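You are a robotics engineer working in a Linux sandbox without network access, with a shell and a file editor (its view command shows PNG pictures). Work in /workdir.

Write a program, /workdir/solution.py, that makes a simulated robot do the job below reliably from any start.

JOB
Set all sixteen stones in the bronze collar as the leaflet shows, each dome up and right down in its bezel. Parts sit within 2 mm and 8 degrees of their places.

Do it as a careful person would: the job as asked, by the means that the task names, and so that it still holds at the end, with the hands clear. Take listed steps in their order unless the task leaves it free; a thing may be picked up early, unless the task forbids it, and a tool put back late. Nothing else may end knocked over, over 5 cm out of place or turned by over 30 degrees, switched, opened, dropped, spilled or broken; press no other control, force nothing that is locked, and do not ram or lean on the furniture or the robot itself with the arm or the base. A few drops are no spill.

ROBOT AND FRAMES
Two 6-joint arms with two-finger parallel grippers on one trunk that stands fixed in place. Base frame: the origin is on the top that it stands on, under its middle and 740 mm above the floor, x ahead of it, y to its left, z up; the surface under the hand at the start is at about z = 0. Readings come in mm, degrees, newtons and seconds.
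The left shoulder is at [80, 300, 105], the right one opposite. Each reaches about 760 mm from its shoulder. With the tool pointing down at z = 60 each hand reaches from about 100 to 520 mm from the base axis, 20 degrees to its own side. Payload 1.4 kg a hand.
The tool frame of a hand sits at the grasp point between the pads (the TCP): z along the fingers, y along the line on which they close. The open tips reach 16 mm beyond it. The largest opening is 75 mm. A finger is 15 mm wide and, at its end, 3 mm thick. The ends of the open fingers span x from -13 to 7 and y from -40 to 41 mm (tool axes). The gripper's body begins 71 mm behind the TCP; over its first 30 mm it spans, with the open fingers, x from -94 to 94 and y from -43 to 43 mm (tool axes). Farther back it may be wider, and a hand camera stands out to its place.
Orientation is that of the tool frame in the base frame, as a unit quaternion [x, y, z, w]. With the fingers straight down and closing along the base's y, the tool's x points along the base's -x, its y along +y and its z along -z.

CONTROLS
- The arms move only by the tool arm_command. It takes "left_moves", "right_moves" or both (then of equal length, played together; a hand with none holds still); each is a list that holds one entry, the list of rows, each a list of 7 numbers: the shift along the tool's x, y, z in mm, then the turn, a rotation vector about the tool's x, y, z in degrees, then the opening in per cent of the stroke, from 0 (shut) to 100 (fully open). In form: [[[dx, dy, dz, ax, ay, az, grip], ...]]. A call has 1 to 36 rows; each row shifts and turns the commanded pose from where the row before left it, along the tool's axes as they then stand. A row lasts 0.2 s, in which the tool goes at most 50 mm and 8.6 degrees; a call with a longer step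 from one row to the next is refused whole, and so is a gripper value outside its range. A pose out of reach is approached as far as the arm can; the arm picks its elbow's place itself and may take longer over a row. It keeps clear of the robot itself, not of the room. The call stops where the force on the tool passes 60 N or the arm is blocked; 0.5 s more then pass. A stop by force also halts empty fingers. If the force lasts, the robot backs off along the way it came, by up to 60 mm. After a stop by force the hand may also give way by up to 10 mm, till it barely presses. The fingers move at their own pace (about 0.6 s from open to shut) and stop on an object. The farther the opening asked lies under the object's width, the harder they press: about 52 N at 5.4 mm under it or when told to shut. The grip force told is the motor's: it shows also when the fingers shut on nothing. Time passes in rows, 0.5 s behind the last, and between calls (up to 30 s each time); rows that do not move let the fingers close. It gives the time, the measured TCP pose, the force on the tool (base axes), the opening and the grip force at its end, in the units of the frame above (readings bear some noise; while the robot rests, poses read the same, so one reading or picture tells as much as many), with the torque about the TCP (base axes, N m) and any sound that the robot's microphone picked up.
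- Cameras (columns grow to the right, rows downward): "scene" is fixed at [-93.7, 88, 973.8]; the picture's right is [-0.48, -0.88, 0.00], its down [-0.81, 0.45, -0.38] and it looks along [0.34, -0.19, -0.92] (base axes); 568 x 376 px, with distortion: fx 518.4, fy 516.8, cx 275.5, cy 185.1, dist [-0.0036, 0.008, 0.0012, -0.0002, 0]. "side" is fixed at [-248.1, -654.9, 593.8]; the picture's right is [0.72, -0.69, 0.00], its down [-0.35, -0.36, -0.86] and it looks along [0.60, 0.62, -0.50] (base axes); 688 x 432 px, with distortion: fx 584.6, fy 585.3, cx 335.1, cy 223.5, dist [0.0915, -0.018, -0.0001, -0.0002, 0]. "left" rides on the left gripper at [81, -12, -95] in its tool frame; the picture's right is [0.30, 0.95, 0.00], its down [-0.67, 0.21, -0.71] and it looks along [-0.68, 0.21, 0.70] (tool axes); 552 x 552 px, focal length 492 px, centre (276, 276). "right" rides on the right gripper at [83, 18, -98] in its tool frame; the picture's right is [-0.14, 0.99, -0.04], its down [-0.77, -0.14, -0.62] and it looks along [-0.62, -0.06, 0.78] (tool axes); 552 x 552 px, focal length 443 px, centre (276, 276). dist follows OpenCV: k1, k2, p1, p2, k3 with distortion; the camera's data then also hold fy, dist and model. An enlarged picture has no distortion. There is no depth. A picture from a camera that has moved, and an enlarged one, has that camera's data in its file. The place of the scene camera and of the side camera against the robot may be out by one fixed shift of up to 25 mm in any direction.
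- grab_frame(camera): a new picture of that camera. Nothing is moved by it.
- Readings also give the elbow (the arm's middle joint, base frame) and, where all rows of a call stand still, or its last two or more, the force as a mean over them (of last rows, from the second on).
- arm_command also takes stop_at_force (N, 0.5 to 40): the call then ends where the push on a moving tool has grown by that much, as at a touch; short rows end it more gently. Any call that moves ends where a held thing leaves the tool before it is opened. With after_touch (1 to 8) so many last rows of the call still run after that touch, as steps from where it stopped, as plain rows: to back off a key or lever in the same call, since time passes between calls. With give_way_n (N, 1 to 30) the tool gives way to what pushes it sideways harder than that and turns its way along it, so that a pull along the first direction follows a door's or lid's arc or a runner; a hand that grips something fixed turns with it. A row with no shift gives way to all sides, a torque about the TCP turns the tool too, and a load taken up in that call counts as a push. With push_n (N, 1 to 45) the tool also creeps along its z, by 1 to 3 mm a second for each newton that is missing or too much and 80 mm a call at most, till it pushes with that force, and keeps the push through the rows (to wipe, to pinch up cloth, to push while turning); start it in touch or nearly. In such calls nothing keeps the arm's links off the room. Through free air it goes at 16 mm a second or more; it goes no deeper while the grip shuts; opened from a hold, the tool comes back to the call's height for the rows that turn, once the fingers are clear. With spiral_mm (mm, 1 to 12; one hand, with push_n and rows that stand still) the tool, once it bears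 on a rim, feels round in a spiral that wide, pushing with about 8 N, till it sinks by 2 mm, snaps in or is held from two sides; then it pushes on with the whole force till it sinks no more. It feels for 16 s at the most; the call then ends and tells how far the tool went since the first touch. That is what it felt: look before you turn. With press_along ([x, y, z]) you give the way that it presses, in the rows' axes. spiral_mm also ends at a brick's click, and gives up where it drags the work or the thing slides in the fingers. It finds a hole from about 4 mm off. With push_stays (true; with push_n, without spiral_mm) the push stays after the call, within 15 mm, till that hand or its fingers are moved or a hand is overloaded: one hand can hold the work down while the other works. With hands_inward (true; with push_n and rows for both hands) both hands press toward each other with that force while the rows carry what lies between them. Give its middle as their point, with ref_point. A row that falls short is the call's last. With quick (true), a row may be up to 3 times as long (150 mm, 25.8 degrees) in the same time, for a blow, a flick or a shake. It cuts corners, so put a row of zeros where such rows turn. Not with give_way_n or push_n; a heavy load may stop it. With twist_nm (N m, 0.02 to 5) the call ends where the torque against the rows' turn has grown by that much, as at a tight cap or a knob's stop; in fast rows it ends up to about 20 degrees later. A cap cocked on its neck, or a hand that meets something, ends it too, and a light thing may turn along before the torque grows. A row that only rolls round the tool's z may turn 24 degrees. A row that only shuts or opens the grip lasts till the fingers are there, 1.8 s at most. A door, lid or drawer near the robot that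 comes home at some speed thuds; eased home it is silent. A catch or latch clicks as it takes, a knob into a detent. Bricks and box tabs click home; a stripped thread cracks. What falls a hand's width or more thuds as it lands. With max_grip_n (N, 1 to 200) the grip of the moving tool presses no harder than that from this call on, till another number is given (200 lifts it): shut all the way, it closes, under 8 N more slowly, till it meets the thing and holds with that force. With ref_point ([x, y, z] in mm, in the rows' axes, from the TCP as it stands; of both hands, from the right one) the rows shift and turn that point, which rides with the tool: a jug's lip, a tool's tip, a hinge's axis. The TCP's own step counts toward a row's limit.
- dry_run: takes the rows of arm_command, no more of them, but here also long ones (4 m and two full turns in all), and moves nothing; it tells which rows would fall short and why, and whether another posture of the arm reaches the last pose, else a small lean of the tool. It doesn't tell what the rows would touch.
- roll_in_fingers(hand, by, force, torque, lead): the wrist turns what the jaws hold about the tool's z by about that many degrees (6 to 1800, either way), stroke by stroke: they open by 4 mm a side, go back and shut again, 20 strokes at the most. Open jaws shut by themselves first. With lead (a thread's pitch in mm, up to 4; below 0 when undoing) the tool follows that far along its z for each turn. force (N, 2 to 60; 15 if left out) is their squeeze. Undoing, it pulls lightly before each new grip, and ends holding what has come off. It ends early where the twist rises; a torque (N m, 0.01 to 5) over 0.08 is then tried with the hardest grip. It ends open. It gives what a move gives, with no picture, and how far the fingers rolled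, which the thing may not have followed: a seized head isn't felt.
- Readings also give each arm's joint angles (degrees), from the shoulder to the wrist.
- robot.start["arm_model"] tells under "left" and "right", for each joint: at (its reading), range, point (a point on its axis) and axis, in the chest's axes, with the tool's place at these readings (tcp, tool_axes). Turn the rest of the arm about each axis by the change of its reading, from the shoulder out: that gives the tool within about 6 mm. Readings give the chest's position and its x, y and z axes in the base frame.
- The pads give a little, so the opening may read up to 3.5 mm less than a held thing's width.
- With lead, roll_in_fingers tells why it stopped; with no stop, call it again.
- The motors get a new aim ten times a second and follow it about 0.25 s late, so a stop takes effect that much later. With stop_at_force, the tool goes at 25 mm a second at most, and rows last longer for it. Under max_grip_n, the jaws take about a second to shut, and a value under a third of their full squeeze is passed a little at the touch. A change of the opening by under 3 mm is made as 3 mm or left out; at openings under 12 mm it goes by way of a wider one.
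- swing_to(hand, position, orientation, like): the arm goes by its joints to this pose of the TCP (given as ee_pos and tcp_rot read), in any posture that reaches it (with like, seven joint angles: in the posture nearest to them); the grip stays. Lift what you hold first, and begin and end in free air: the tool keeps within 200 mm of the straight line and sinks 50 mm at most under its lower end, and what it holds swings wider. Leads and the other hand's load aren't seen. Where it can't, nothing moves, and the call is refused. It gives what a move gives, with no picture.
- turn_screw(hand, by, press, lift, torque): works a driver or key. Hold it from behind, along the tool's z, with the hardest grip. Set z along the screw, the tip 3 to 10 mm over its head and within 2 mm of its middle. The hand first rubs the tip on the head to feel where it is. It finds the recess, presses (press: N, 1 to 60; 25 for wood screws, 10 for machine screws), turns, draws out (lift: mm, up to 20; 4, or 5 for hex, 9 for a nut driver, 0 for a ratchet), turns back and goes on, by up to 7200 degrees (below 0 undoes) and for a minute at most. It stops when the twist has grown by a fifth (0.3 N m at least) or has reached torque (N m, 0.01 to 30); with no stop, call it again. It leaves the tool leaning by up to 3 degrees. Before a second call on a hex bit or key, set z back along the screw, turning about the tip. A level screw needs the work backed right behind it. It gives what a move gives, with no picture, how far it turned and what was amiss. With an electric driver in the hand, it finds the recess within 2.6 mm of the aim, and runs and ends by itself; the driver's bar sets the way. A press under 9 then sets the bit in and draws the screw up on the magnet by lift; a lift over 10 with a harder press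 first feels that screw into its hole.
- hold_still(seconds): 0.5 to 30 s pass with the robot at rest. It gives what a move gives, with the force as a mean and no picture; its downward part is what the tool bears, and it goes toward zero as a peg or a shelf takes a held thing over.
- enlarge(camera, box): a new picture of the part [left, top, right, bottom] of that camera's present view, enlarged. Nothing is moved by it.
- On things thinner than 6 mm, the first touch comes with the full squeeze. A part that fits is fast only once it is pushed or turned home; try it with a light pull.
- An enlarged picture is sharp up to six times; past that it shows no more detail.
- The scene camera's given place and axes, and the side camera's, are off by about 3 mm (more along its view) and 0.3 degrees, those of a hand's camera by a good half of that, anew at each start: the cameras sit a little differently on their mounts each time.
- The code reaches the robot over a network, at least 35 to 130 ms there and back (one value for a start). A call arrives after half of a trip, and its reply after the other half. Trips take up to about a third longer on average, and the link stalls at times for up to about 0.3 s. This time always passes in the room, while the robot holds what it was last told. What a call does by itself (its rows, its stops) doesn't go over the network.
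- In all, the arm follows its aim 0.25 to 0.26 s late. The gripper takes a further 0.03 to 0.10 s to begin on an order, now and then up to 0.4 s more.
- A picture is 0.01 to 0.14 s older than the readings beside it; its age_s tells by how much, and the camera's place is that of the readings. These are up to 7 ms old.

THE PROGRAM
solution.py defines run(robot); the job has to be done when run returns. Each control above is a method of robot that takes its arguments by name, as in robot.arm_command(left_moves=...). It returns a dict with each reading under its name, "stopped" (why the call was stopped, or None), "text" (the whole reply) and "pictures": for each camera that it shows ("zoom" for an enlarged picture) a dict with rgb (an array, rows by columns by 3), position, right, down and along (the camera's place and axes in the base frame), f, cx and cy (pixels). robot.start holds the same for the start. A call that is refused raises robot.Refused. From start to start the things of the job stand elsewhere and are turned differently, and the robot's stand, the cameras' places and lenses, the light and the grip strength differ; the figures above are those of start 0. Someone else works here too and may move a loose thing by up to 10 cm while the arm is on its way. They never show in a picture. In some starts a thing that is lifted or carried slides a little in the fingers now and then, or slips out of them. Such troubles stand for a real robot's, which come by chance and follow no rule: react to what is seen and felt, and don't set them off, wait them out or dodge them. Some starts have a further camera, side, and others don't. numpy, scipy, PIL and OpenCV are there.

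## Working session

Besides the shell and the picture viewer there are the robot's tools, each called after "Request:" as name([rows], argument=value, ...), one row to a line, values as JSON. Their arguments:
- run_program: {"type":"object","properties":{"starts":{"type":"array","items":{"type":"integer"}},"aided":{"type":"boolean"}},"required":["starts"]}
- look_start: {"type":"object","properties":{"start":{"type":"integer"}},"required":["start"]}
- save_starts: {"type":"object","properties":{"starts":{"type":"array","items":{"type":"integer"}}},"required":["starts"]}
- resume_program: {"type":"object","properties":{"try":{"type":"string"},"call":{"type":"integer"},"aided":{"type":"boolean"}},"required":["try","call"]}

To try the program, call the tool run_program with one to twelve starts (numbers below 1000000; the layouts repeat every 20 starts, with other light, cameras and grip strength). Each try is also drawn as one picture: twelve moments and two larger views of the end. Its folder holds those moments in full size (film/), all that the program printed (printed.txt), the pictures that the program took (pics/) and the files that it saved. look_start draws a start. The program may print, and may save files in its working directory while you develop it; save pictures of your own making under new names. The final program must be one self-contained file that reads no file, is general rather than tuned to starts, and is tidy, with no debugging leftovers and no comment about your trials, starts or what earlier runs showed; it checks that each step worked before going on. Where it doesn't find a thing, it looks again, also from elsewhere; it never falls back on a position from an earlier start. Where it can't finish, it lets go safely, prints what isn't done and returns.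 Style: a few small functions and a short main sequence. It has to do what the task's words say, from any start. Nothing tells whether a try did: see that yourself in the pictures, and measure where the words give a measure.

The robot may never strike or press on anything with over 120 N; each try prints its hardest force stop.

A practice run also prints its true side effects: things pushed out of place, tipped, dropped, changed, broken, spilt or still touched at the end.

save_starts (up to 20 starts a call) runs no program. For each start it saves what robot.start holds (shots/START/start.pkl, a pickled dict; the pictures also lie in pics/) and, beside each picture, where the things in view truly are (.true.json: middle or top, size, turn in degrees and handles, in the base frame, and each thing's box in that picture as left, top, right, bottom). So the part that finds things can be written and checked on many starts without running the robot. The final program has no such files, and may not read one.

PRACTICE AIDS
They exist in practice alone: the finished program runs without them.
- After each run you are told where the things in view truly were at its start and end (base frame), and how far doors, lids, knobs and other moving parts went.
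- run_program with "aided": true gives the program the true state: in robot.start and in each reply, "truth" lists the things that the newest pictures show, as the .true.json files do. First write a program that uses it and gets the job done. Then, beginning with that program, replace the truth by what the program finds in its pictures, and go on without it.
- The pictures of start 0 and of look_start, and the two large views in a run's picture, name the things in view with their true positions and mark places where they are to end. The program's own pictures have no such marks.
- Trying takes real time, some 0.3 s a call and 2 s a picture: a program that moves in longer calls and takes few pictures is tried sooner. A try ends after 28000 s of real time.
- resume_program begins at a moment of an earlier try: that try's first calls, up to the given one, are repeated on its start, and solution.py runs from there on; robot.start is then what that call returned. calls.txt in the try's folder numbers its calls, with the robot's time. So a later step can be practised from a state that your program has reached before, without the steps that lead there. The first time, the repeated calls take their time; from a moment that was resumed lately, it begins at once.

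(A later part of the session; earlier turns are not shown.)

```bash
cd /workdir && cat src/p5_scene.py src/p6_stones.py
```

```text
# ---------------------------------------------------------------- the bench, and ways through it

COLLAR_HEIGHT, PAD_DEPTH, TRAY_HEIGHT = 31.2, 1.5, 9.0
BLOCK_LOW, BLOCK_HIGH = np.array([-145, -148, -COLLAR_HEIGHT]), np.array([145, 42, -PAD_DEPTH])
CARRY_HEIGHT = 88.0


@dataclass(eq=False)
class Stone:
    """A loose stone; while it is held, its pose is in the tool's axes."""
    kind: str
    cut: Cut
    pose: np.ndarray


@dataclass(eq=False)
class Bezel:
    """A place for a stone; the seat is the set stone's pose in the collar's axes."""
    kind: str
    cut: Cut
    seat: np.ndarray
    filled: bool = False


class Scene:
    """What is known of the bench; the leaflet is given a wide berth until it has been seen."""

    def __init__(self, robot):
        self.arms = [Arm(robot, "left"), Arm(robot, "right")]
        self.working = None
        self.collar, self.scale = None, 1.0
        self.leaflet = box(shift(400, 0, 0) @ turn(Y, 20), (0, -270, 0), (200, 270, 400))
        self.trays, self.stones, self.bezels = [], [], []
        self.last_handled = np.array([300.0, 0, 0])

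    def table(self):
        return 0.0 if self.collar is None else self.collar[Z, 3] - COLLAR_HEIGHT * self.scale

    def body(self, cut):
        return cut.body * self.scale

    def bodies(self):
        """The bodies of all known stones: loose, set or held."""
        places = [(stone.cut, stone.pose) for stone in self.stones]
        places += [(bezel.cut, self.collar @ bezel.seat) for bezel in self.bezels if bezel.filled]
        places += [(arm.load.cut, arm.tool() @ arm.load.pose) for arm in self.arms if arm.load]
        return [apply(place, self.body(cut)) for cut, place in places]

    def block(self):
        if self.collar is None:
            return box(np.eye(4), (90, -290, 0), (470, 230, 50))
        return box(self.collar, BLOCK_LOW * self.scale, BLOCK_HIGH * self.scale)

    def furniture(self):
        """The leaflet, the mast and the feet of the arms."""
        floor = shift(0, 0, self.table())
        feet = [box(floor @ shift(60, y, 0), (-40, -half, 0), (40, half, top))
                for y in (300, -300) for half, top in ((102, 20), (40, 70))]
        return [self.leaflet, box(floor, (-55, -55, 0), (55, 55, 110)), box(floor, (-90, -25, 0), (25, 25, 900)), *feet]

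    def obstacles(self, *without):
        boxes = [box(shift(0, 0, self.table()), (-500, -900, -100), (900, 900, -1)), self.block()]
        boxes += [bounds(stone.pose, self.body(stone.cut)) for stone in self.stones if stone not in without]
        for bezel in (bezel for bezel in self.bezels if bezel not in without):
            top = HALF_HEIGHT if bezel.filled else RIM_HEIGHT - HALF_HEIGHT
            boxes.append(bounds(self.collar @ bezel.seat, np.minimum(bezel.cut.body, (99, 99, top)) * self.scale))
        return boxes + self.trays + self.furniture()

    def ground(self, points):
        """The points, let down on the table, a tray or the block."""
        points = lifted(np.asarray(points)[:, :2], self.table() + 2)
        on_block, on_tray = gaps(points, [self.block()]) < 0, gaps(points, [self.block()] + self.trays) < 0
        height = np.where(on_block, (COLLAR_HEIGHT - PAD_DEPTH) * self.scale, TRAY_HEIGHT * on_tray)
        return points + np.outer(height - 2, UP)

    def nearest_arms(self, point):
        return sorted(self.arms, key=lambda arm: -arm.side * point[Y] - 80 * (arm is self.working))

    def misses(self, kind):
        """Whether fewer loose stones of this kind are known than are still to be set."""
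        wanted = Counter(bezel.cut for bezel in self.bezels if bezel.kind == kind and not bezel.filled)
        return bool(wanted - Counter(stone.cut for stone in self.stones if stone.kind == kind))


def finger_points():
    zs, *columns = np.array(FINGER[::-1], float).T
    levels = [(z, *(np.interp(z, zs, c) for c in columns)) for z in (16, 11, 5, -3, -14, -30, -50, -72)]
    return np.array([(x, y, z) for z, x0, x1, thick in levels for x in np.linspace(x0, x1, 4) for y in (0, thick)])


FINGER_POINTS = finger_points()


def clearance(arm, q, width, boxes):
    """The least room that the hand and its load have at these joint angles, from the boxes and the robot."""
    camera = arm.camera_at(q)
    tool, pitch = camera @ inv(arm.eye), link_frames(arm.side, q)[0]
    finger = FINGER_POINTS + (0, width / 2, 0)
    local = np.vstack([finger, finger * (1, -1, 1), (-44, 0, -100), (20, 0, -105)])
    points = np.vstack([apply(tool, local), camera[:3, 3], apply(pitch, [(0, 0, 0), (65, 0, 0), (0, 0, 74)])])
    radii = np.r_[0.06 * (TIP - local[:-2, Z]), 50, 20, 24, 45, 48, 55]
    shoulder = shift(60, 300 * arm.side, 105) @ turn(Z, -arm.side * q[0]) @ shift(20, 0, 0)
    robot = [box(shoulder, (-62, -46, -110), (36, 46, 36)),
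             box(shoulder @ turn(Y, q[1]), (-34, -40, 0), (34, 40, UPPER_ARM)),
             box(shift(60, -300 * arm.side, 0) @ turn(Z, -30 * arm.side), (-50, -60, 70), (300, 60, 500))]
    return (gaps(points, boxes + robot) - radii).min()


def free_ways(scene, arm, goal, width):
    """Joint angles along free ways to the goal: straight, over the top, or by the middle of the arm's range."""
    start, boxes = arm.joints(), scene.obstacles()
    ends = [(forward(arm.side, q), clearance(arm, q, width, boxes)) for q in (start, goal)]

    def free(q):
        tool = forward(arm.side, q)
        needed = min(room - 2.5 + 0.12 * distance(tool, end) for end, room in ends)
        return clearance(arm, q, width, boxes) > min(needed, 20 if arm.load else 14)

    def raised(q, height, over=None):
        tool = arm.camera_at(q) @ inv(arm.eye)
        tool[:3, 3] = *(tool[:2, 3] if over is None else over), max(tool[Z, 3], scene.table() + height)
        return np.clip(arm.solve(tool), JOINT_LOW, JOINT_HIGH)

    def detours():
        yield []
        for x, height in product((None, 280, 220, 340), CARRY_HEIGHT + np.array([0, 25, 60, 100])):
            middle = [] if x is None else [raised(q, height, (x, 220 * arm.side)) for q in (start, goal)]
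            yield [raised(start, height), *middle, raised(goal, height)]
            if middle:
                yield middle

    for detour in detours():
        stops = [start, *detour, goal]
        way = [q for a, b in zip(stops, stops[1:]) if np.abs(a - b).max() > 0.05 for q in arm.line(a, b, 25)]
        if all(map(free, way)):
            yield way or [goal]


def parking(arm):
    return shift(250, 410 * arm.side, 170) @ turn(Z, 30 * arm.side) @ turn(Y, -15) @ DOWN


def reach_posture(scene, arm, q):
    """Go to these joint angles, with the other arm out of the way; tell whether there was a way."""
    width = max(arm.opening, arm.read("width"))
    for way in free_ways(scene, arm, q, width):
        if scene.working is not arm:
            travel(scene, scene.working, parking(scene.working))
            scene.working = arm
        if arm.can_follow(way, width):
            arm.follow(way)
            return True
    return False


def travel(scene, arm, tool):
    if not reach_posture(scene, arm, np.clip(arm.solve(tool), JOINT_LOW, JOINT_HIGH)):
        raise Trouble("there is no free way for the hand")


GAZES = np.array([turn(Z, yaw) @ turn(Y, pitch) @ turn(X, lean) @ DOWN for yaw, pitch, lean in
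                  product(range(-180, 180, 15), range(-60, 31, 10), (-25, -12, 0, 12, 25))])


def blocked(point, sights, boxes):
    """How much of a stone at this point is hidden from each direction, from 0 to 1."""
    probes = point + sights[:, None] * np.array([12, 18, 26, 36, 50, 70, 100, 140])[:, None]
    return ramp(gaps(probes.reshape(-1, 3), boxes).reshape(len(sights), -1).min(1), 8, -4)


def aim_camera(scene, arm, point, reach, cost):
    """Bring the camera to face a point; cost rates the directions from the point to the camera."""
    boxes, now, options = scene.obstacles(), arm.joints(), []
    ratings = cost(GAZES[:, :3, :3] @ -arm.sight()) + 12 * np.abs(GAZES[:, Z, Y])
    for i in np.argsort(ratings):
        if len(options) > 7 and ratings[i] > min(option[0] for option in options):
            break
        tool = arm.gazing(point, GAZES[i], reach)
        if joint_room(inverse(arm.side, tool)) > -6:
            q = arm.solve(tool)
            if joint_room(q) > 0 and clearance(arm, q, STROKE, boxes) > 18:
                options.append((ratings[i] + 0.08 * np.abs(q - now).max(), q))
    reached = any(reach_posture(scene, arm, q) for _, q in sorted(options, key=lambda option: option[0])[:8])
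    if reached and not arm.load and arm.opening < STROKE:
        arm.set_opening(STROKE)
    return reached


def toward(direction):
    return lambda sights: angle_between(sights, np.asarray(direction, float))


# ---------------------------------------------------------------- seeing stones

CELL = 0.7
DIRECTIONS = 24


def likeness(rgb, kind, strict=0):
    """How well each pixel's colour suits a kind of stone, from 0 to 1; strict may be -1, 0 or 1."""
    hue, saturation, value = cv2.split(cv2.cvtColor(rgb, cv2.COLOR_RGB2HSV))
    if kind == HOWLITE:
        return ramp(saturation, 0.4, 0.25)
    if kind == RUBBER:
        return ramp(value / (np.percentile(value, 8) + 5), 2.0, 1.4)
    middle, spread, least = KINDS[kind]
    suits = ramp(np.abs((hue - middle + 180) % 360 - 180) / spread + 0.3 * (strict > 0), 1.2, 0.8)
    saturation *= value / (value + 4)
    if strict < 0:
        least = np.clip(np.percentile(saturation * suits, 60) + 0.14, least / 2, least)
    return suits * ramp(saturation, least - 0.08, least + 0.08)


class Sighting:
    """What a close view shows of the outline of a stone, whose polished edge mirrors what is round it."""

    def __init__(self, view, kind, point):
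        self.view, self.scale = view, view.px_per_mm(point)
        smooth, near = cv2.GaussianBlur(view.rgb, (0, 0), 1.5), 2 * int(min(0.6 * self.scale, 20)) * (kind in KINDS) + 1
        self.maybe = cv2.dilate(likeness(smooth, kind, -1), np.ones((near, near), np.uint8))
        self.like = likeness(smooth, kind, 1)
        self.contrast = 0.75 * ramp(self.like.mean(), 0.4, 0.25)
        tone = np.log(view.rgb + 20)
        self.tone = cv2.GaussianBlur(tone, (0, 0), 1.3) - 0.8 * cv2.GaussianBlur(tone, (0, 0), 5)
        grain = np.median(np.linalg.norm(np.diff(self.tone[::4], axis=1), axis=2))
        self.faint = 0.002 + 2.5 * grain

    def evidence(self, slope, inside, outside):
        return slope ** 2 / (slope ** 2 + self.faint ** 2) * (0.25 + 0.75 * inside) * (1 - self.contrast * outside)

    def outline(self, body, count):
        """Points on a body's silhouette: in the picture, their normals there, and in space."""
        uv = self.view.project(body)
        order = cv2.convexHull(uv.astype(np.float32), returnPoints=False)[:, 0]
        points, normals = resample(np.hstack([uv[order], body[order]]), count)
        return points[:, :2], normals, points[:, 2:]

    def cells(self, uv, normals):
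        way = np.round(np.arctan2(normals[:, Y], normals[:, X]) * DIRECTIONS / (2 * np.pi)).astype(int)
        column, row = (uv / (CELL * self.scale)).astype(int).T
        return way % DIRECTIONS, row, column

    @cached_property
    def edge_map(self):
        """Coarse evidence of an outline, by the direction that it faces and by its place."""
        gx, gy = (cv2.Sobel(self.tone, -1, *order, scale=1 / 8) for order in ((1, 0), (0, 1)))
        a, b = (cv2.GaussianBlur(part.sum(2), (0, 0), 1.5)[::2, ::2] for part in (gx * gx - gy * gy, 2 * gx * gy))
        slope = np.sqrt(np.hypot(a, b))
        sharp = (slope > 0.6 * self.faint) & (self.view.hidden[::2, ::2] == 0)
        uv, angle = 2 * np.argwhere(sharp)[:, ::-1] + 0.5, np.arctan2(b, a)[sharp] / 2
        edges = np.zeros((DIRECTIONS, *(np.array(self.like.shape) / (CELL * self.scale) + 1).astype(int)), np.float32)
        for sign in (1, -1):
            normals = sign * np.column_stack([np.cos(angle), np.sin(angle)])
            inside, outside = (ndimage.map_coordinates(like, (uv + normals * out * self.scale).T[::-1], order=0)
                               for like, out in ((self.maybe, -0.8), (self.like, 0.7)))
            np.maximum.at(edges, self.cells(uv, normals), self.evidence(slope[sharp], inside, outside))
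        return (edges + ndimage.maximum_filter(edges, (3, 1, 1), mode="wrap")
                + 2 * ndimage.maximum_filter(edges, 3, mode="wrap")) / 4

    def scan(self, bodies, middle, offsets):
        """Coarse scores of each body at each offset."""
        moves = (self.view.project(middle + offsets) - self.view.project(middle)) / (CELL * self.scale)
        reach = int(np.abs(moves).max()) + 1
        padded = np.pad((255 * self.edge_map).astype(np.uint8), ((0, 0), (reach, reach), (reach, reach)))
        windows = np.lib.stride_tricks.sliding_window_view(padded, (2 * reach + 1,) * 2, (1, 2))
        columns, rows = np.round(moves + reach).astype(int).T
        scores = np.zeros((len(bodies), len(offsets)), np.uint16)
        for score, body in zip(scores, bodies):
            uv, normals, _ = self.outline(body, 40)
            uv = np.clip(uv, 0, np.array(self.like.shape[::-1]) - 1)
            score += windows[self.cells(uv, normals)].sum(0, dtype=np.uint16)[rows, columns] // 4
        return scores

    def edges(self, uv, normals, reach, outermost=True):
        """Across an outline: how far off the best edge lies, in mm, and how good it is."""
        steps = np.arange(-reach - 0.8, reach + 0.81, 0.08)
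        lines = uv[:, None] + normals[:, None] * steps[:, None] * self.scale
        along = normals[:, None, ::-1] * (-1, 1) * self.scale
        tone = sum(sample(self.tone, lines + along * aside) for aside in (-0.35, 0, 0.35)) / 3
        slope = np.linalg.norm(tone[:, 11:-9] - tone[:, 9:-11], axis=2) / (0.16 * self.scale)
        maybe, like, steps = sample(self.maybe, lines), sample(self.like, lines), steps[10:-10]
        score = self.evidence(slope, np.maximum(maybe[:, :-20], maybe[:, 5:-15]), like[:, 16:-4] * outermost)
        score *= (1 - 0.7 * (steps / reach) ** 2) * (slope >= ndimage.maximum_filter1d(slope, 9))
        best = np.clip(score.argmax(1), 1, len(steps) - 2)
        shown = self.view.shows(lines[:, [6, -7]]).all(1)
        return steps[best] + 0.08 * peak_offset(slope, best), score.max(1) * shown, shown

    def foot_evidence(self, body, foot):
        """Above 0 where the sharp rim of the flat foot shows inside the outline, below 0 where it should but doesn't."""
        if len(foot) < 3 or angle_between(foot.mean(0) - body.mean(0), self.view.camera[:3, 3] - foot.mean(0)) > 75:
            return 0.0
        border, outward, _ = self.outline(body, 60)
        uv, normals, _ = self.outline(foot, 60)
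        inside = ((border * outward).sum(1) - uv @ outward.T).min(1) > 0.5 * self.scale
        miss, good, shown = self.edges(uv, normals, 0.32, outermost=False)
        return np.mean((good * np.exp(-0.5 * (miss / 0.15) ** 2) - 0.4) * inside * shown)


@dataclass
class Fit:
    pose: np.ndarray
    score: float
    seen: float


def refine(sightings, body, start, sigma, slack=0.6, reaches=(1.6, 1.2, 0.8, 0.48, 0.48, 0.32)):
    """Fit a body's outlines to the edges; sigma is the doubt about its pose, slack that about each view."""
    state, spread = np.zeros(6 + 2 * len(sightings)), np.r_[sigma, [slack] * 2 * len(sightings)]
    for reach in reaches:
        placed, rows, misses, goods, seen = start @ untwist(state), [], [], [], 0
        for i, sighting in zip(range(6, len(state), 2), sightings):
            uv, normals, points = sighting.outline(apply(placed, body), 80)
            miss, good, shown = sighting.edges(uv + state[i:i + 2] * sighting.scale, normals, reach)
            view, J = sighting.view, np.zeros((len(uv), len(state)))
            outward = unit(view.ray(uv + normals) - view.ray(uv)) @ start[:3, :3]
            J[:, :3], J[:, 3:6] = outward, np.radians(np.cross((points - placed[:3, 3]) @ start[:3, :3], outward))
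            J[:, i:i + 2] = normals
            rows.append(J), misses.append(miss), goods.append(good)
            seen += shown.sum()
        J, miss, good = map(np.concatenate, (rows, misses, goods))
        left = miss
        for softness in (reach / 2, reach / 4, reach / 4):
            step = newton_step(-miss, J, 10 * good / (1 + (left / softness) ** 2) ** 2, state, spread)
            left = miss - J @ step
        state = state + step
    score = (good * np.exp(-0.5 * (left / (0.4 * reaches[-1])) ** 2)).sum() / max(seen, 0.4 * len(good))
    placed, foot = start @ untwist(state), slice(len(body) // (len(DOME) + 2))
    shifted = [apply(placed, body) + s.view.camera[:3, :2] @ off for s, off in zip(sightings, state[6:].reshape(-1, 2))]
    rim = np.mean([s.foot_evidence(points, points[foot]) for s, points in zip(sightings, shifted)])
    return Fit(placed, score + 0.4 * rim - 0.01 * np.mean(np.square(state[6:] / slack)), seen / len(good))


def orientations(cut, tilts, step):
    """Rotations that cover these tilts, about a step apart."""
    spins = np.linspace(0, 360 / cut.turns, math.ceil(360 / cut.turns / step), endpoint=False)
    return [turn(Z, swing) @ turn(Y, tilt) @ turn(Z, spin) for tilt in tilts for spin in spins for swing in
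            np.linspace(0, 360, max(1, round(360 * math.sin(math.radians(tilt)) / step)), endpoint=False)]


def search(sightings, body, rotations, middle, span, count, doubt=20.0):
    """The likeliest poses of a body near a point, refined, the best first."""
    offsets = grid(*(np.arange(-half, half + 0.1) for half in span))
    bodies = [apply(rotation, body) + middle for rotation in rotations]
    scores = sum(sighting.scan(bodies, middle, offsets) for sighting in sightings)
    starts = [shift(*middle + offsets[scores[i].argmax()]) @ rotations[i] for i in np.argsort(scores.max(1))[-count:]]
    fits = [refine(sightings, body, start, [3] * 3 + [doubt] * 3) for start in starts]
    return sorted(fits, key=lambda fit: -fit.score)
```

```bash
cd /workdir && cat src/p7_calibrate.py src/p8_survey.py
```

```text
# ---------------------------------------------------------------- calibration

def find_collar(scene, arms):
    """Look for the collar from one side after another; give the view, the collar's pose and its scale."""
    known = scene.collar is not None
    middle = apply(scene.collar, (0, -55, 0)) if known else np.array([290.0, -30, 30])
    for out, aside, arm, reach in product((0.4, 0.9, -0.2), (0, -70, 70), arms, (420, 350, 290)):
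        if aim_camera(scene, arm, middle + (0, aside, 0), reach, toward((-0.3, out * arm.side, 1))):
            view = arm.look()
            view.hide(scene.bodies(), 0)
            if found := search_collar(view, [scene.scale] if known else (0.9, 1, 1.1), middle[Z]):
                return view, *found
    raise Trouble("the collar was not found")


def spread_postures(scene, arm, count):
    """Postures that show the collar and differ as much as may be."""
    middle, boxes = apply(scene.collar, (0, -55, 0)), scene.obstacles()
    tools = [arm.gazing(middle, rotation, reach) for rotation, reach in zip(GAZES, cycle((200, 280, 360)))]
    postures = [arm.solve(tool) for tool in tools if tool[Z, Z] < -0.8 and 100 < tool[Z, 3] < 260]
    postures = [q for q in postures if joint_room(q) > 0 and clearance(arm, q, STROKE, boxes) > 40]
    chosen = [arm.joints()]
    for _ in range(min(count, len(postures))):
        chosen.append(max(postures, key=lambda q: np.linalg.norm((chosen - q) * (2, 1, 1, 1, 1.5, 0.5), axis=1).min()))
    return chosen[1:]


def calibrate_arm(scene, arm, sightings):
    def learn(view, collar, scale):
        seen = inv(collar) @ view.camera
        sightings.append((arm, view.joints, view.play, pose(seen[:3, :3], seen[:3, 3] / scale)))
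        scene.collar, scene.scale, misfit = fit_calibration(scene.arms, sightings, collar, scale)
        return misfit

    misfits = [learn(*find_collar(scene, [arm]))]
    postures = spread_postures(scene, arm, 12)
    while postures:
        if reach_posture(scene, arm, postures.pop(int(np.argmin(np.abs(postures - arm.joints()).max(1))))):
            view = arm.look()
            matches = match_collar(view, scene.collar, 250, 4, product([scene.scale], (-5, 0, 5)))
            collar, count, share, _ = best_track(view, [(0, scene.scale, scene.collar), *matches])
            if count > 150 and share > 0.7:
                misfits.append(learn(view, collar, scene.scale))
    if len(misfits) < 8 or misfits[-1] > 2.5:
        raise Trouble(f"the {arm.hand} arm could not be calibrated")


def fingertip_offset(arm):
    """How far the fingertips are seen from their expected places, in the tool's axes."""
    rows, sides = [], []
    for body in finger_bodies(arm.read("width"))[0:6:3]:
        corner, tip = body[2], body[body[:, X] > -10]
        view = arm.look(apply(arm.tool(), corner))
        view.camera, view.hidden = arm.eye, 0 * view.hidden
        fit = search([Sighting(view, RUBBER, corner)], tip - corner, [np.eye(4)], corner, (7, 7, 0), 1, 0.3)[0]
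        ray = unit(fit.pose[:3, 3] - arm.eye[:3, 3])
        rows.append(np.eye(3) - np.outer(ray, ray))
        sides.append(rows[-1] @ (arm.eye[:3, 3] - corner))
    return np.linalg.lstsq(np.vstack(rows), np.concatenate(sides), rcond=None)[0]


def calibrate_eye(scene, arm):
    """Find the camera's place against the fingers; two looks before different backgrounds must agree."""
    offsets = []
    for x, y in product((240, 290, 340), (410, 360, 310)):
        travel(scene, arm, shift(x, y * arm.side, 150) @ turn(Y, -15) @ DOWN)
        offset = fingertip_offset(arm)
        for other in offsets:
            if np.linalg.norm(offset - other) < 0.6:
                arm.eye = shift(*-(offset + other) / 2) @ arm.eye
                return
        offsets.append(offset)
    raise Trouble("the fingertips were not found")


def calibrate(scene):
    sightings, scene.collar = [], None
    for arm in scene.arms:
        arm.errors = np.zeros_like(arm.errors)
    for arm in scene.arms:
        calibrate_arm(scene, arm, sightings)
        calibrate_eye(scene, arm)


def relocate_collar(scene):
    """See whether the block still stands where it did."""
    view, collar, _ = find_collar(scene, [scene.working] if scene.working.load else scene.nearest_arms((0, 0)))
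    level = shift(*view.at_height(view.project(collar[:3, 3]), scene.collar[Z, 3])) @ turn(Z, heading(collar))
    if distance(level, scene.collar) > 2.5 or abs(heading(inv(level) @ scene.collar)) > 1:
        scene.collar = level


# ---------------------------------------------------------------- the leaflet

LEAFLET_WIDTH, LEAFLET_HEIGHT, LEAFLET_LEAN = 420, 300, 30
# On the sheet, from the middle of its lower edge: each panel's top left corner, and the plan in the last one.
PANELS = np.array([(-202 + 101 * column, 271 - 88 * row) for row in range(3) for column in range(4)])
STEP_ICON, PLAN_ORIGIN, PLAN_SCALE = np.array([90.2, -9.0]), np.array([151.7, 62.0]), 0.32


def locate_leaflet(scene, views):
    """The sheet's pose, from the pattern of its panels."""
    xs, ys = np.arange(-500, 500, 2.0), np.arange(0, 272, 2.0)
    pattern = np.zeros((len(ys), LEAFLET_WIDTH // 2 + 1), np.float32)
    for number, (x, y) in enumerate((PANELS + (LEAFLET_WIDTH // 2, 0)) // 2):
        y += 3 * (number >= 10)
        pattern[y - 41:y - 11, x + 3:x + 49] = 2 if number in (0, 10, 11) else 1
    pattern -= pattern.mean()
    levels = [np.log(view.rgb[..., 2] + 10) for view in views]
    inks = [(ndimage.grey_closing(level, 120) - level) * (1 - view.hidden) for view, level in zip(views, levels)]

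    def match(x, yaw):
        sheet = shift(x, 0, scene.table() + 2) @ turn(Z, yaw - 90) @ turn(X, 90 - LEAFLET_LEAN)
        ink = sum(view.flatten(ink, sheet, xs, ys) for view, ink in zip(views, inks))
        scores = cv2.matchTemplate(ink, pattern, cv2.TM_CCORR)[0]
        return scores.max(), x, yaw, sheet @ shift(xs[scores.argmax()] + LEAFLET_WIDTH / 2, 0, 0)

    x, yaw = 470, 0
    for step, count in ((14, 7), (4, 3), (1, 3)):
        steps = step * np.arange(-count, count + 1)
        _, x, yaw, sheet = max((match(x + a, yaw + b / 5) for a, b in product(steps, steps)), key=lambda m: m[0])
    return sheet


def printed_kind(views, point, size):
    """The kind of stone whose colour is printed at a point, or None."""
    for view in views:
        uv = view.project(point) + view.px_per_mm(point) * size * grid(*[np.linspace(-1, 1, 5)] * 2)[None]
        if view.shows(uv).all():
            hue, saturation, _ = cv2.cvtColor(np.median(sample(view.rgb, uv), 1)[None], cv2.COLOR_RGB2HSV)[0, 0]
            nearest = min(KINDS, key=lambda kind: abs((hue - KINDS[kind][0] + 180) % 360 - 180))
            return nearest if saturation > 0.25 else HOWLITE
    return None


def printed_bezels(scene, views, sheet):
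    """The bezels in the order of the steps; empty unless these agree with the plan in the first view."""
    _, _, drawn = next(match_collar(views[0], sheet @ shift(*PLAN_ORIGIN, 0), 60, 1, [(PLAN_SCALE, 0)]))
    plan, ordered = [], []
    for cut, radius, angle in STEPS:
        for angle in sorted({angle, -angle}):
            kind = printed_kind(views[:1], apply(drawn, lifted(PLAN_SCALE * polar(radius, angle))), 1)
            plan.append(Bezel(kind, cut, turn(Z, angle) @ shift(0, -radius * scene.scale, HALF_HEIGHT * scene.scale)))
    for (cut, _, angle), panel in zip(STEPS, PANELS[1:]):
        kind = printed_kind(views, apply(sheet, lifted(panel + STEP_ICON)), 3)
        step = [bezel for bezel in plan if kind and (bezel.kind, bezel.cut) == (kind, cut) and bezel not in ordered]
        if len(step) != (2 if angle else 1):
            return []
        ordered += step
    return ordered


def paper_white(view):
    pixels = cv2.blur(view.rgb, (3, 3)).reshape(-1, 3)
    white = np.median(pixels[pixels.min(1) >= np.percentile(pixels.min(1), 93)], 0)
    return white / white.mean()


def read_leaflet(scene):
    """Find the leaflet, balance the cameras on its paper, and read which stone goes where, and when."""
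    views, middle = [], np.array([530.0, -20, 110])
    for aside, arm in product((0.35, 0.15, 0.6), scene.arms[::-1]):
        if not aim_camera(scene, arm, middle, 480, toward((-1, aside * arm.side, 0.5))):
            continue
        arm.white = np.ones(3)
        arm.white = paper_white(arm.look())
        views.append(arm.look())
        sheet = locate_leaflet(scene, views)
        middle = apply(sheet, (0, LEAFLET_HEIGHT * 0.4, 0))
        close = arm.look(apply(sheet, lifted(PLAN_ORIGIN)), 80)
        scene.bezels = printed_bezels(scene, [close] + views[::-1], sheet)
        if scene.bezels and len(views) > 1:
            scene.leaflet = box(sheet, (-LEAFLET_WIDTH / 2 - 3, -10, -150), (LEAFLET_WIDTH / 2 + 3, LEAFLET_HEIGHT, 3))
            return
    raise Trouble("the leaflet could not be read")


# ---------------------------------------------------------------- finding the stones

TRAY_HALF = np.array([115.0, 65.0])
GOOD_FIT = 0.42


def survey(scene, near, side=(-0.1, 0, 1)):
    """Views that together cover the bench, beginning near a point."""
    cells = scene.ground(grid(np.arange(130, 560, 30), np.arange(-510, 511, 30)))
    cells = cells[gaps(cells, scene.furniture()) > 5]
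    cells = cells[np.argsort(np.linalg.norm(cells[:, :2] - near[:2], axis=1))]
    while len(cells):
        close = np.linalg.norm(cells - cells[0], axis=1) < 110
        point = cells[close].mean(0)
        cells = cells[(np.linalg.norm(cells - point, axis=1) > 35) & (np.arange(len(cells)) > 0)]
        for arm, reach in product(scene.nearest_arms(point), (370, 280)):
            if aim_camera(scene, arm, point, reach, toward(side)):
                view = arm.look()
                view.hide_boxes(scene.furniture())
                around = cells[:, None] + grid((-22, 22), (-22, 22), (8,))
                cells = cells[~view.shows(view.project(around)).all(1)] if len(cells) else cells
                yield view
                break


def find_trays(scene, views):
    """The two trays, from their thin brown borders."""
    xs, ys, top = np.arange(-60, 700, 2.0), np.arange(-640, 640, 2.0), scene.table() + TRAY_HEIGHT
    lines, counts = 0, 0.1
    for view in views:
        hue, saturation, value = cv2.split(cv2.cvtColor(view.rgb, cv2.COLOR_RGB2HSV))
        brown = (np.abs((hue + 165) % 360 - 180) < 22) & (saturation > 0.25) & (view.hidden == 0)
        line = brown & (value < 0.85 * ndimage.grey_closing(value, 21))
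        lines += view.flatten(np.float32(line), shift(0, 0, top), xs, ys)
        counts += view.flatten(np.float32(view.hidden == 0), shift(0, 0, top), xs, ys)
    cells = lifted(grid(ys, xs)[:, ::-1], top - 1)
    lines *= (gaps(cells, [scene.block()]) > 8).reshape(lines.shape) / counts
    trays = []

    def match(yaw):
        corners = apply(turn(Z, yaw), lifted((TRAY_HALF - 2) * [(1, 1), (1, -1), (-1, -1), (-1, 1)]))[:, :2] / 2 + 75
        pattern = cv2.polylines(np.zeros((151, 151), np.float32), [np.int32(corners * 16)], True, 1, 1, shift=4)
        _, score, _, (i, j) = cv2.minMaxLoc(cv2.matchTemplate(lines, cv2.blur(pattern, (3, 3)), cv2.TM_CCORR))
        return score / pattern.sum(), shift(xs[i + 75], ys[j + 75], top) @ turn(Z, yaw)

    for _ in range(2):
        score, frame = max(map(match, range(180)), key=lambda m: m[0])
        if score > 0.15:
            trays.append(box(frame, (*-TRAY_HALF, -20), (*TRAY_HALF, -1)))
            lines *= (gaps(cells, trays) > 8).reshape(lines.shape)
    return trays


def spots(scene, view, kind):
    """Blobs that may be stones of this kind: how strong each is, and where it would lie."""
    middle = view.at_height(np.multiply(view.hidden.shape[::-1], (0.5, 0.4)), scene.table())
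    size = max(1.0, view.px_per_mm(middle))
    smooth = cv2.GaussianBlur(view.rgb, (0, 0), 0.7 * size)
    like = likeness(smooth, kind) * (1 - view.hidden)
    for body in scene.bodies():
        like *= 1 - view.cover(body, 2 * size)
    like = cv2.GaussianBlur(like, (0, 0), 3 * size)

    def stands_out(image, rank):
        ring = [ndimage.shift(image, step, order=0, mode="nearest") for step in polar(17 * size, np.arange(0, 360, 45))]
        return image - np.sort(ring, 0)[rank]

    strength = stands_out(like, 4) * (kind != HOWLITE) * ramp(cv2.blur(like, (int(80 * size),) * 2), 0.5, 0.1)
    if kind in (HOWLITE, "amber"):
        level = np.log(cv2.GaussianBlur(smooth[..., 2 if kind == HOWLITE else 0], (0, 0), 2.5 * size) + 10)
        strength = np.maximum(strength, 0.5 * np.tanh(4 * stands_out(level, 6)) * ramp(like, 0.6, 0.85))
    peaks = np.argwhere((strength == ndimage.maximum_filter(strength, int(22 * size))) & (strength > 0.1) & (like > 0.5))
    for row, column in peaks:
        line = view.at_height((column + 0.5, row + 0.5), scene.table() + np.arange(44.0, 6, -1)[:, None])
        yield strength[row, column], line[np.argmax(line[:, Z] <= scene.ground(line)[:, Z] + HALF_HEIGHT)]


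def sight(scene, arm, kind, point, radius=26):
    """A close view of a stone, in which what lies before it is masked."""
    view = arm.look(point, radius)
    eye = view.camera[:3, 3]
    away = math.dist(eye, point)
    view.hide_boxes([scene.block()] + scene.trays + scene.furniture(), away, scene.ground([point])[0, Z] + 3)
    view.hide([body for body in scene.bodies()
               if 8 < math.dist(body.mean(0), point) < 70 and math.dist(body.mean(0), eye) < away], 0.5)
    return Sighting(view, kind, point)


def face_anew(scene, point, slant, eyes):
    """Face a point at about this slant, from another side than the earlier eyes; give the arm that does, or None."""
    def cost(sights):
        repeats = sum(np.maximum(0, 70 - angle_between(sights, eye - point)) for eye in eyes)
        return np.abs(angle_between(sights, UP) - slant) + 0.7 * repeats + 60 * blocked(point, sights, scene.obstacles())

    for arm, reach in product(scene.nearest_arms(point), (200, 270)):
        if aim_camera(scene, arm, point, reach, cost):
            eyes.append((arm.tool() @ arm.eye)[:3, 3])
            return arm
    return None


def turned_apart(cut, A, B):
    """The angle between two poses of a stone, where its symmetries don't count."""
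    turns = (A @ turn(Z, 360 * i / cut.turns) for i in range(cut.turns))
    return math.degrees(math.acos(min(1, max(np.sum(T[:3, :3] * B[:3, :3]) - 1 for T in turns) / 2)))


def fit_cut(scene, sightings, cut, point):
    """Poses in which a stone of this cut may lie near a point."""
    body = scene.body(cut)
    upright = search(sightings, body, orientations(cut, [0], 8), point, (8, 8, 8), 2, 1.0)
    for fit in upright:
        fit.score += 0.03
    fits = upright + search(sightings, body, orientations(cut, range(18, 181, 18), 18), point, (6, 6, 6), 16)
    best = max(fits, key=lambda fit: fit.score).pose
    tumbled = [pose(best[:3, :3], 0) @ turn(axis, angle) for axis in (X, Y) for angle in (90, 180, 270)]
    return fits + search(sightings, body, tumbled, best[:3, 3], (2, 2, 2), 6)


def identify(scene, sightings, kind, point):
    """The likeliest cut and fit of a stone near a point, and its lead over any other reading."""
    fits = [(fit, cut) for cut in {bezel.cut for bezel in scene.bezels if bezel.kind == kind}
            for fit in fit_cut(scene, sightings, cut, point)]
    best, cut = max(fits, key=lambda pair: pair[0].score)
    rivals = [fit.score for fit, other in fits if other is not cut or turned_apart(cut, fit.pose, best.pose) > 20]
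    return cut, best, best.score - max(rivals, default=0)


def inspect(scene, kind, point):
    """Look at a spot from several sides, and note the stone if one of this kind lies there."""
    sightings, eyes, fit = [], [], None
    for slant in (15, 55, 55, 40, 40):
        if not (arm := face_anew(scene, point, slant, eyes)):
            break
        sightings.append(sight(scene, arm, kind, point, 32 if sightings else 38))
        if len(sightings) == 1:
            near = [place for _, place in spots(scene, sightings[0].view, kind) if math.dist(place[:2], point[:2]) < 22]
            point = min(near, key=lambda place: math.dist(place, point), default=point)
        if len(sightings) != 2:
            cut, fit, lead = identify(scene, sightings, kind, point)
            if fit.score < GOOD_FIT - 0.07 or len(sightings) > 2 and min(lead, fit.score - GOOD_FIT) > 0.08:
                break
    if fit and fit.score > GOOD_FIT and all(math.dist(body.mean(0), fit.pose[:3, 3]) > 9 for body in scene.bodies()):
        scene.stones.append(Stone(kind, cut, fit.pose))


def examine(scene, views, kind, least, tried):
    """Inspect the strongest untried spots in these views while stones of this kind are missing."""
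    for _ in range(10):
        if not scene.misses(kind):
            return
        fresh = [(strength, point) for view in views for strength, point in spots(scene, view, kind)
                 if strength > least and 60 < point[X] < 600 and abs(point[Y]) < 600
                 and all(math.dist(point[:2], old[:2]) > 10 for old in tried)]
        if not fresh:
            return
        tried.append(max(fresh, key=lambda spot: spot[0])[1])
        inspect(scene, kind, tried[-1])


def take_stock(scene):
    """Find the trays and the loose stones."""
    views = list(survey(scene, np.array([250, 400 * scene.working.side])))
    scene.trays = find_trays(scene, views)
    for kind in (*KINDS, HOWLITE):
        examine(scene, views, kind, 0.1, [])
    relocate_collar(scene)


def find_again(scene, kind):
    """Search for the missing stones of a kind, from where one was handled last outward, then from other sides."""
    near = scene.ground([scene.last_handled])[0] + HALF_HEIGHT * UP
    inspect(scene, kind, near)
    for side in ((-0.1, 0, 1), (-0.3, 0.5, 1), (-0.3, -0.5, 1)):
        views, tried, sweep = [], [], survey(scene, near, side)
        while scene.misses(kind) and (view := next(sweep, None)):
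            views.append(view)
            examine(scene, [view], kind, 0.3 if kind == HOWLITE else 0.5, tried)
        examine(scene, views, kind, 0.1, tried)
```

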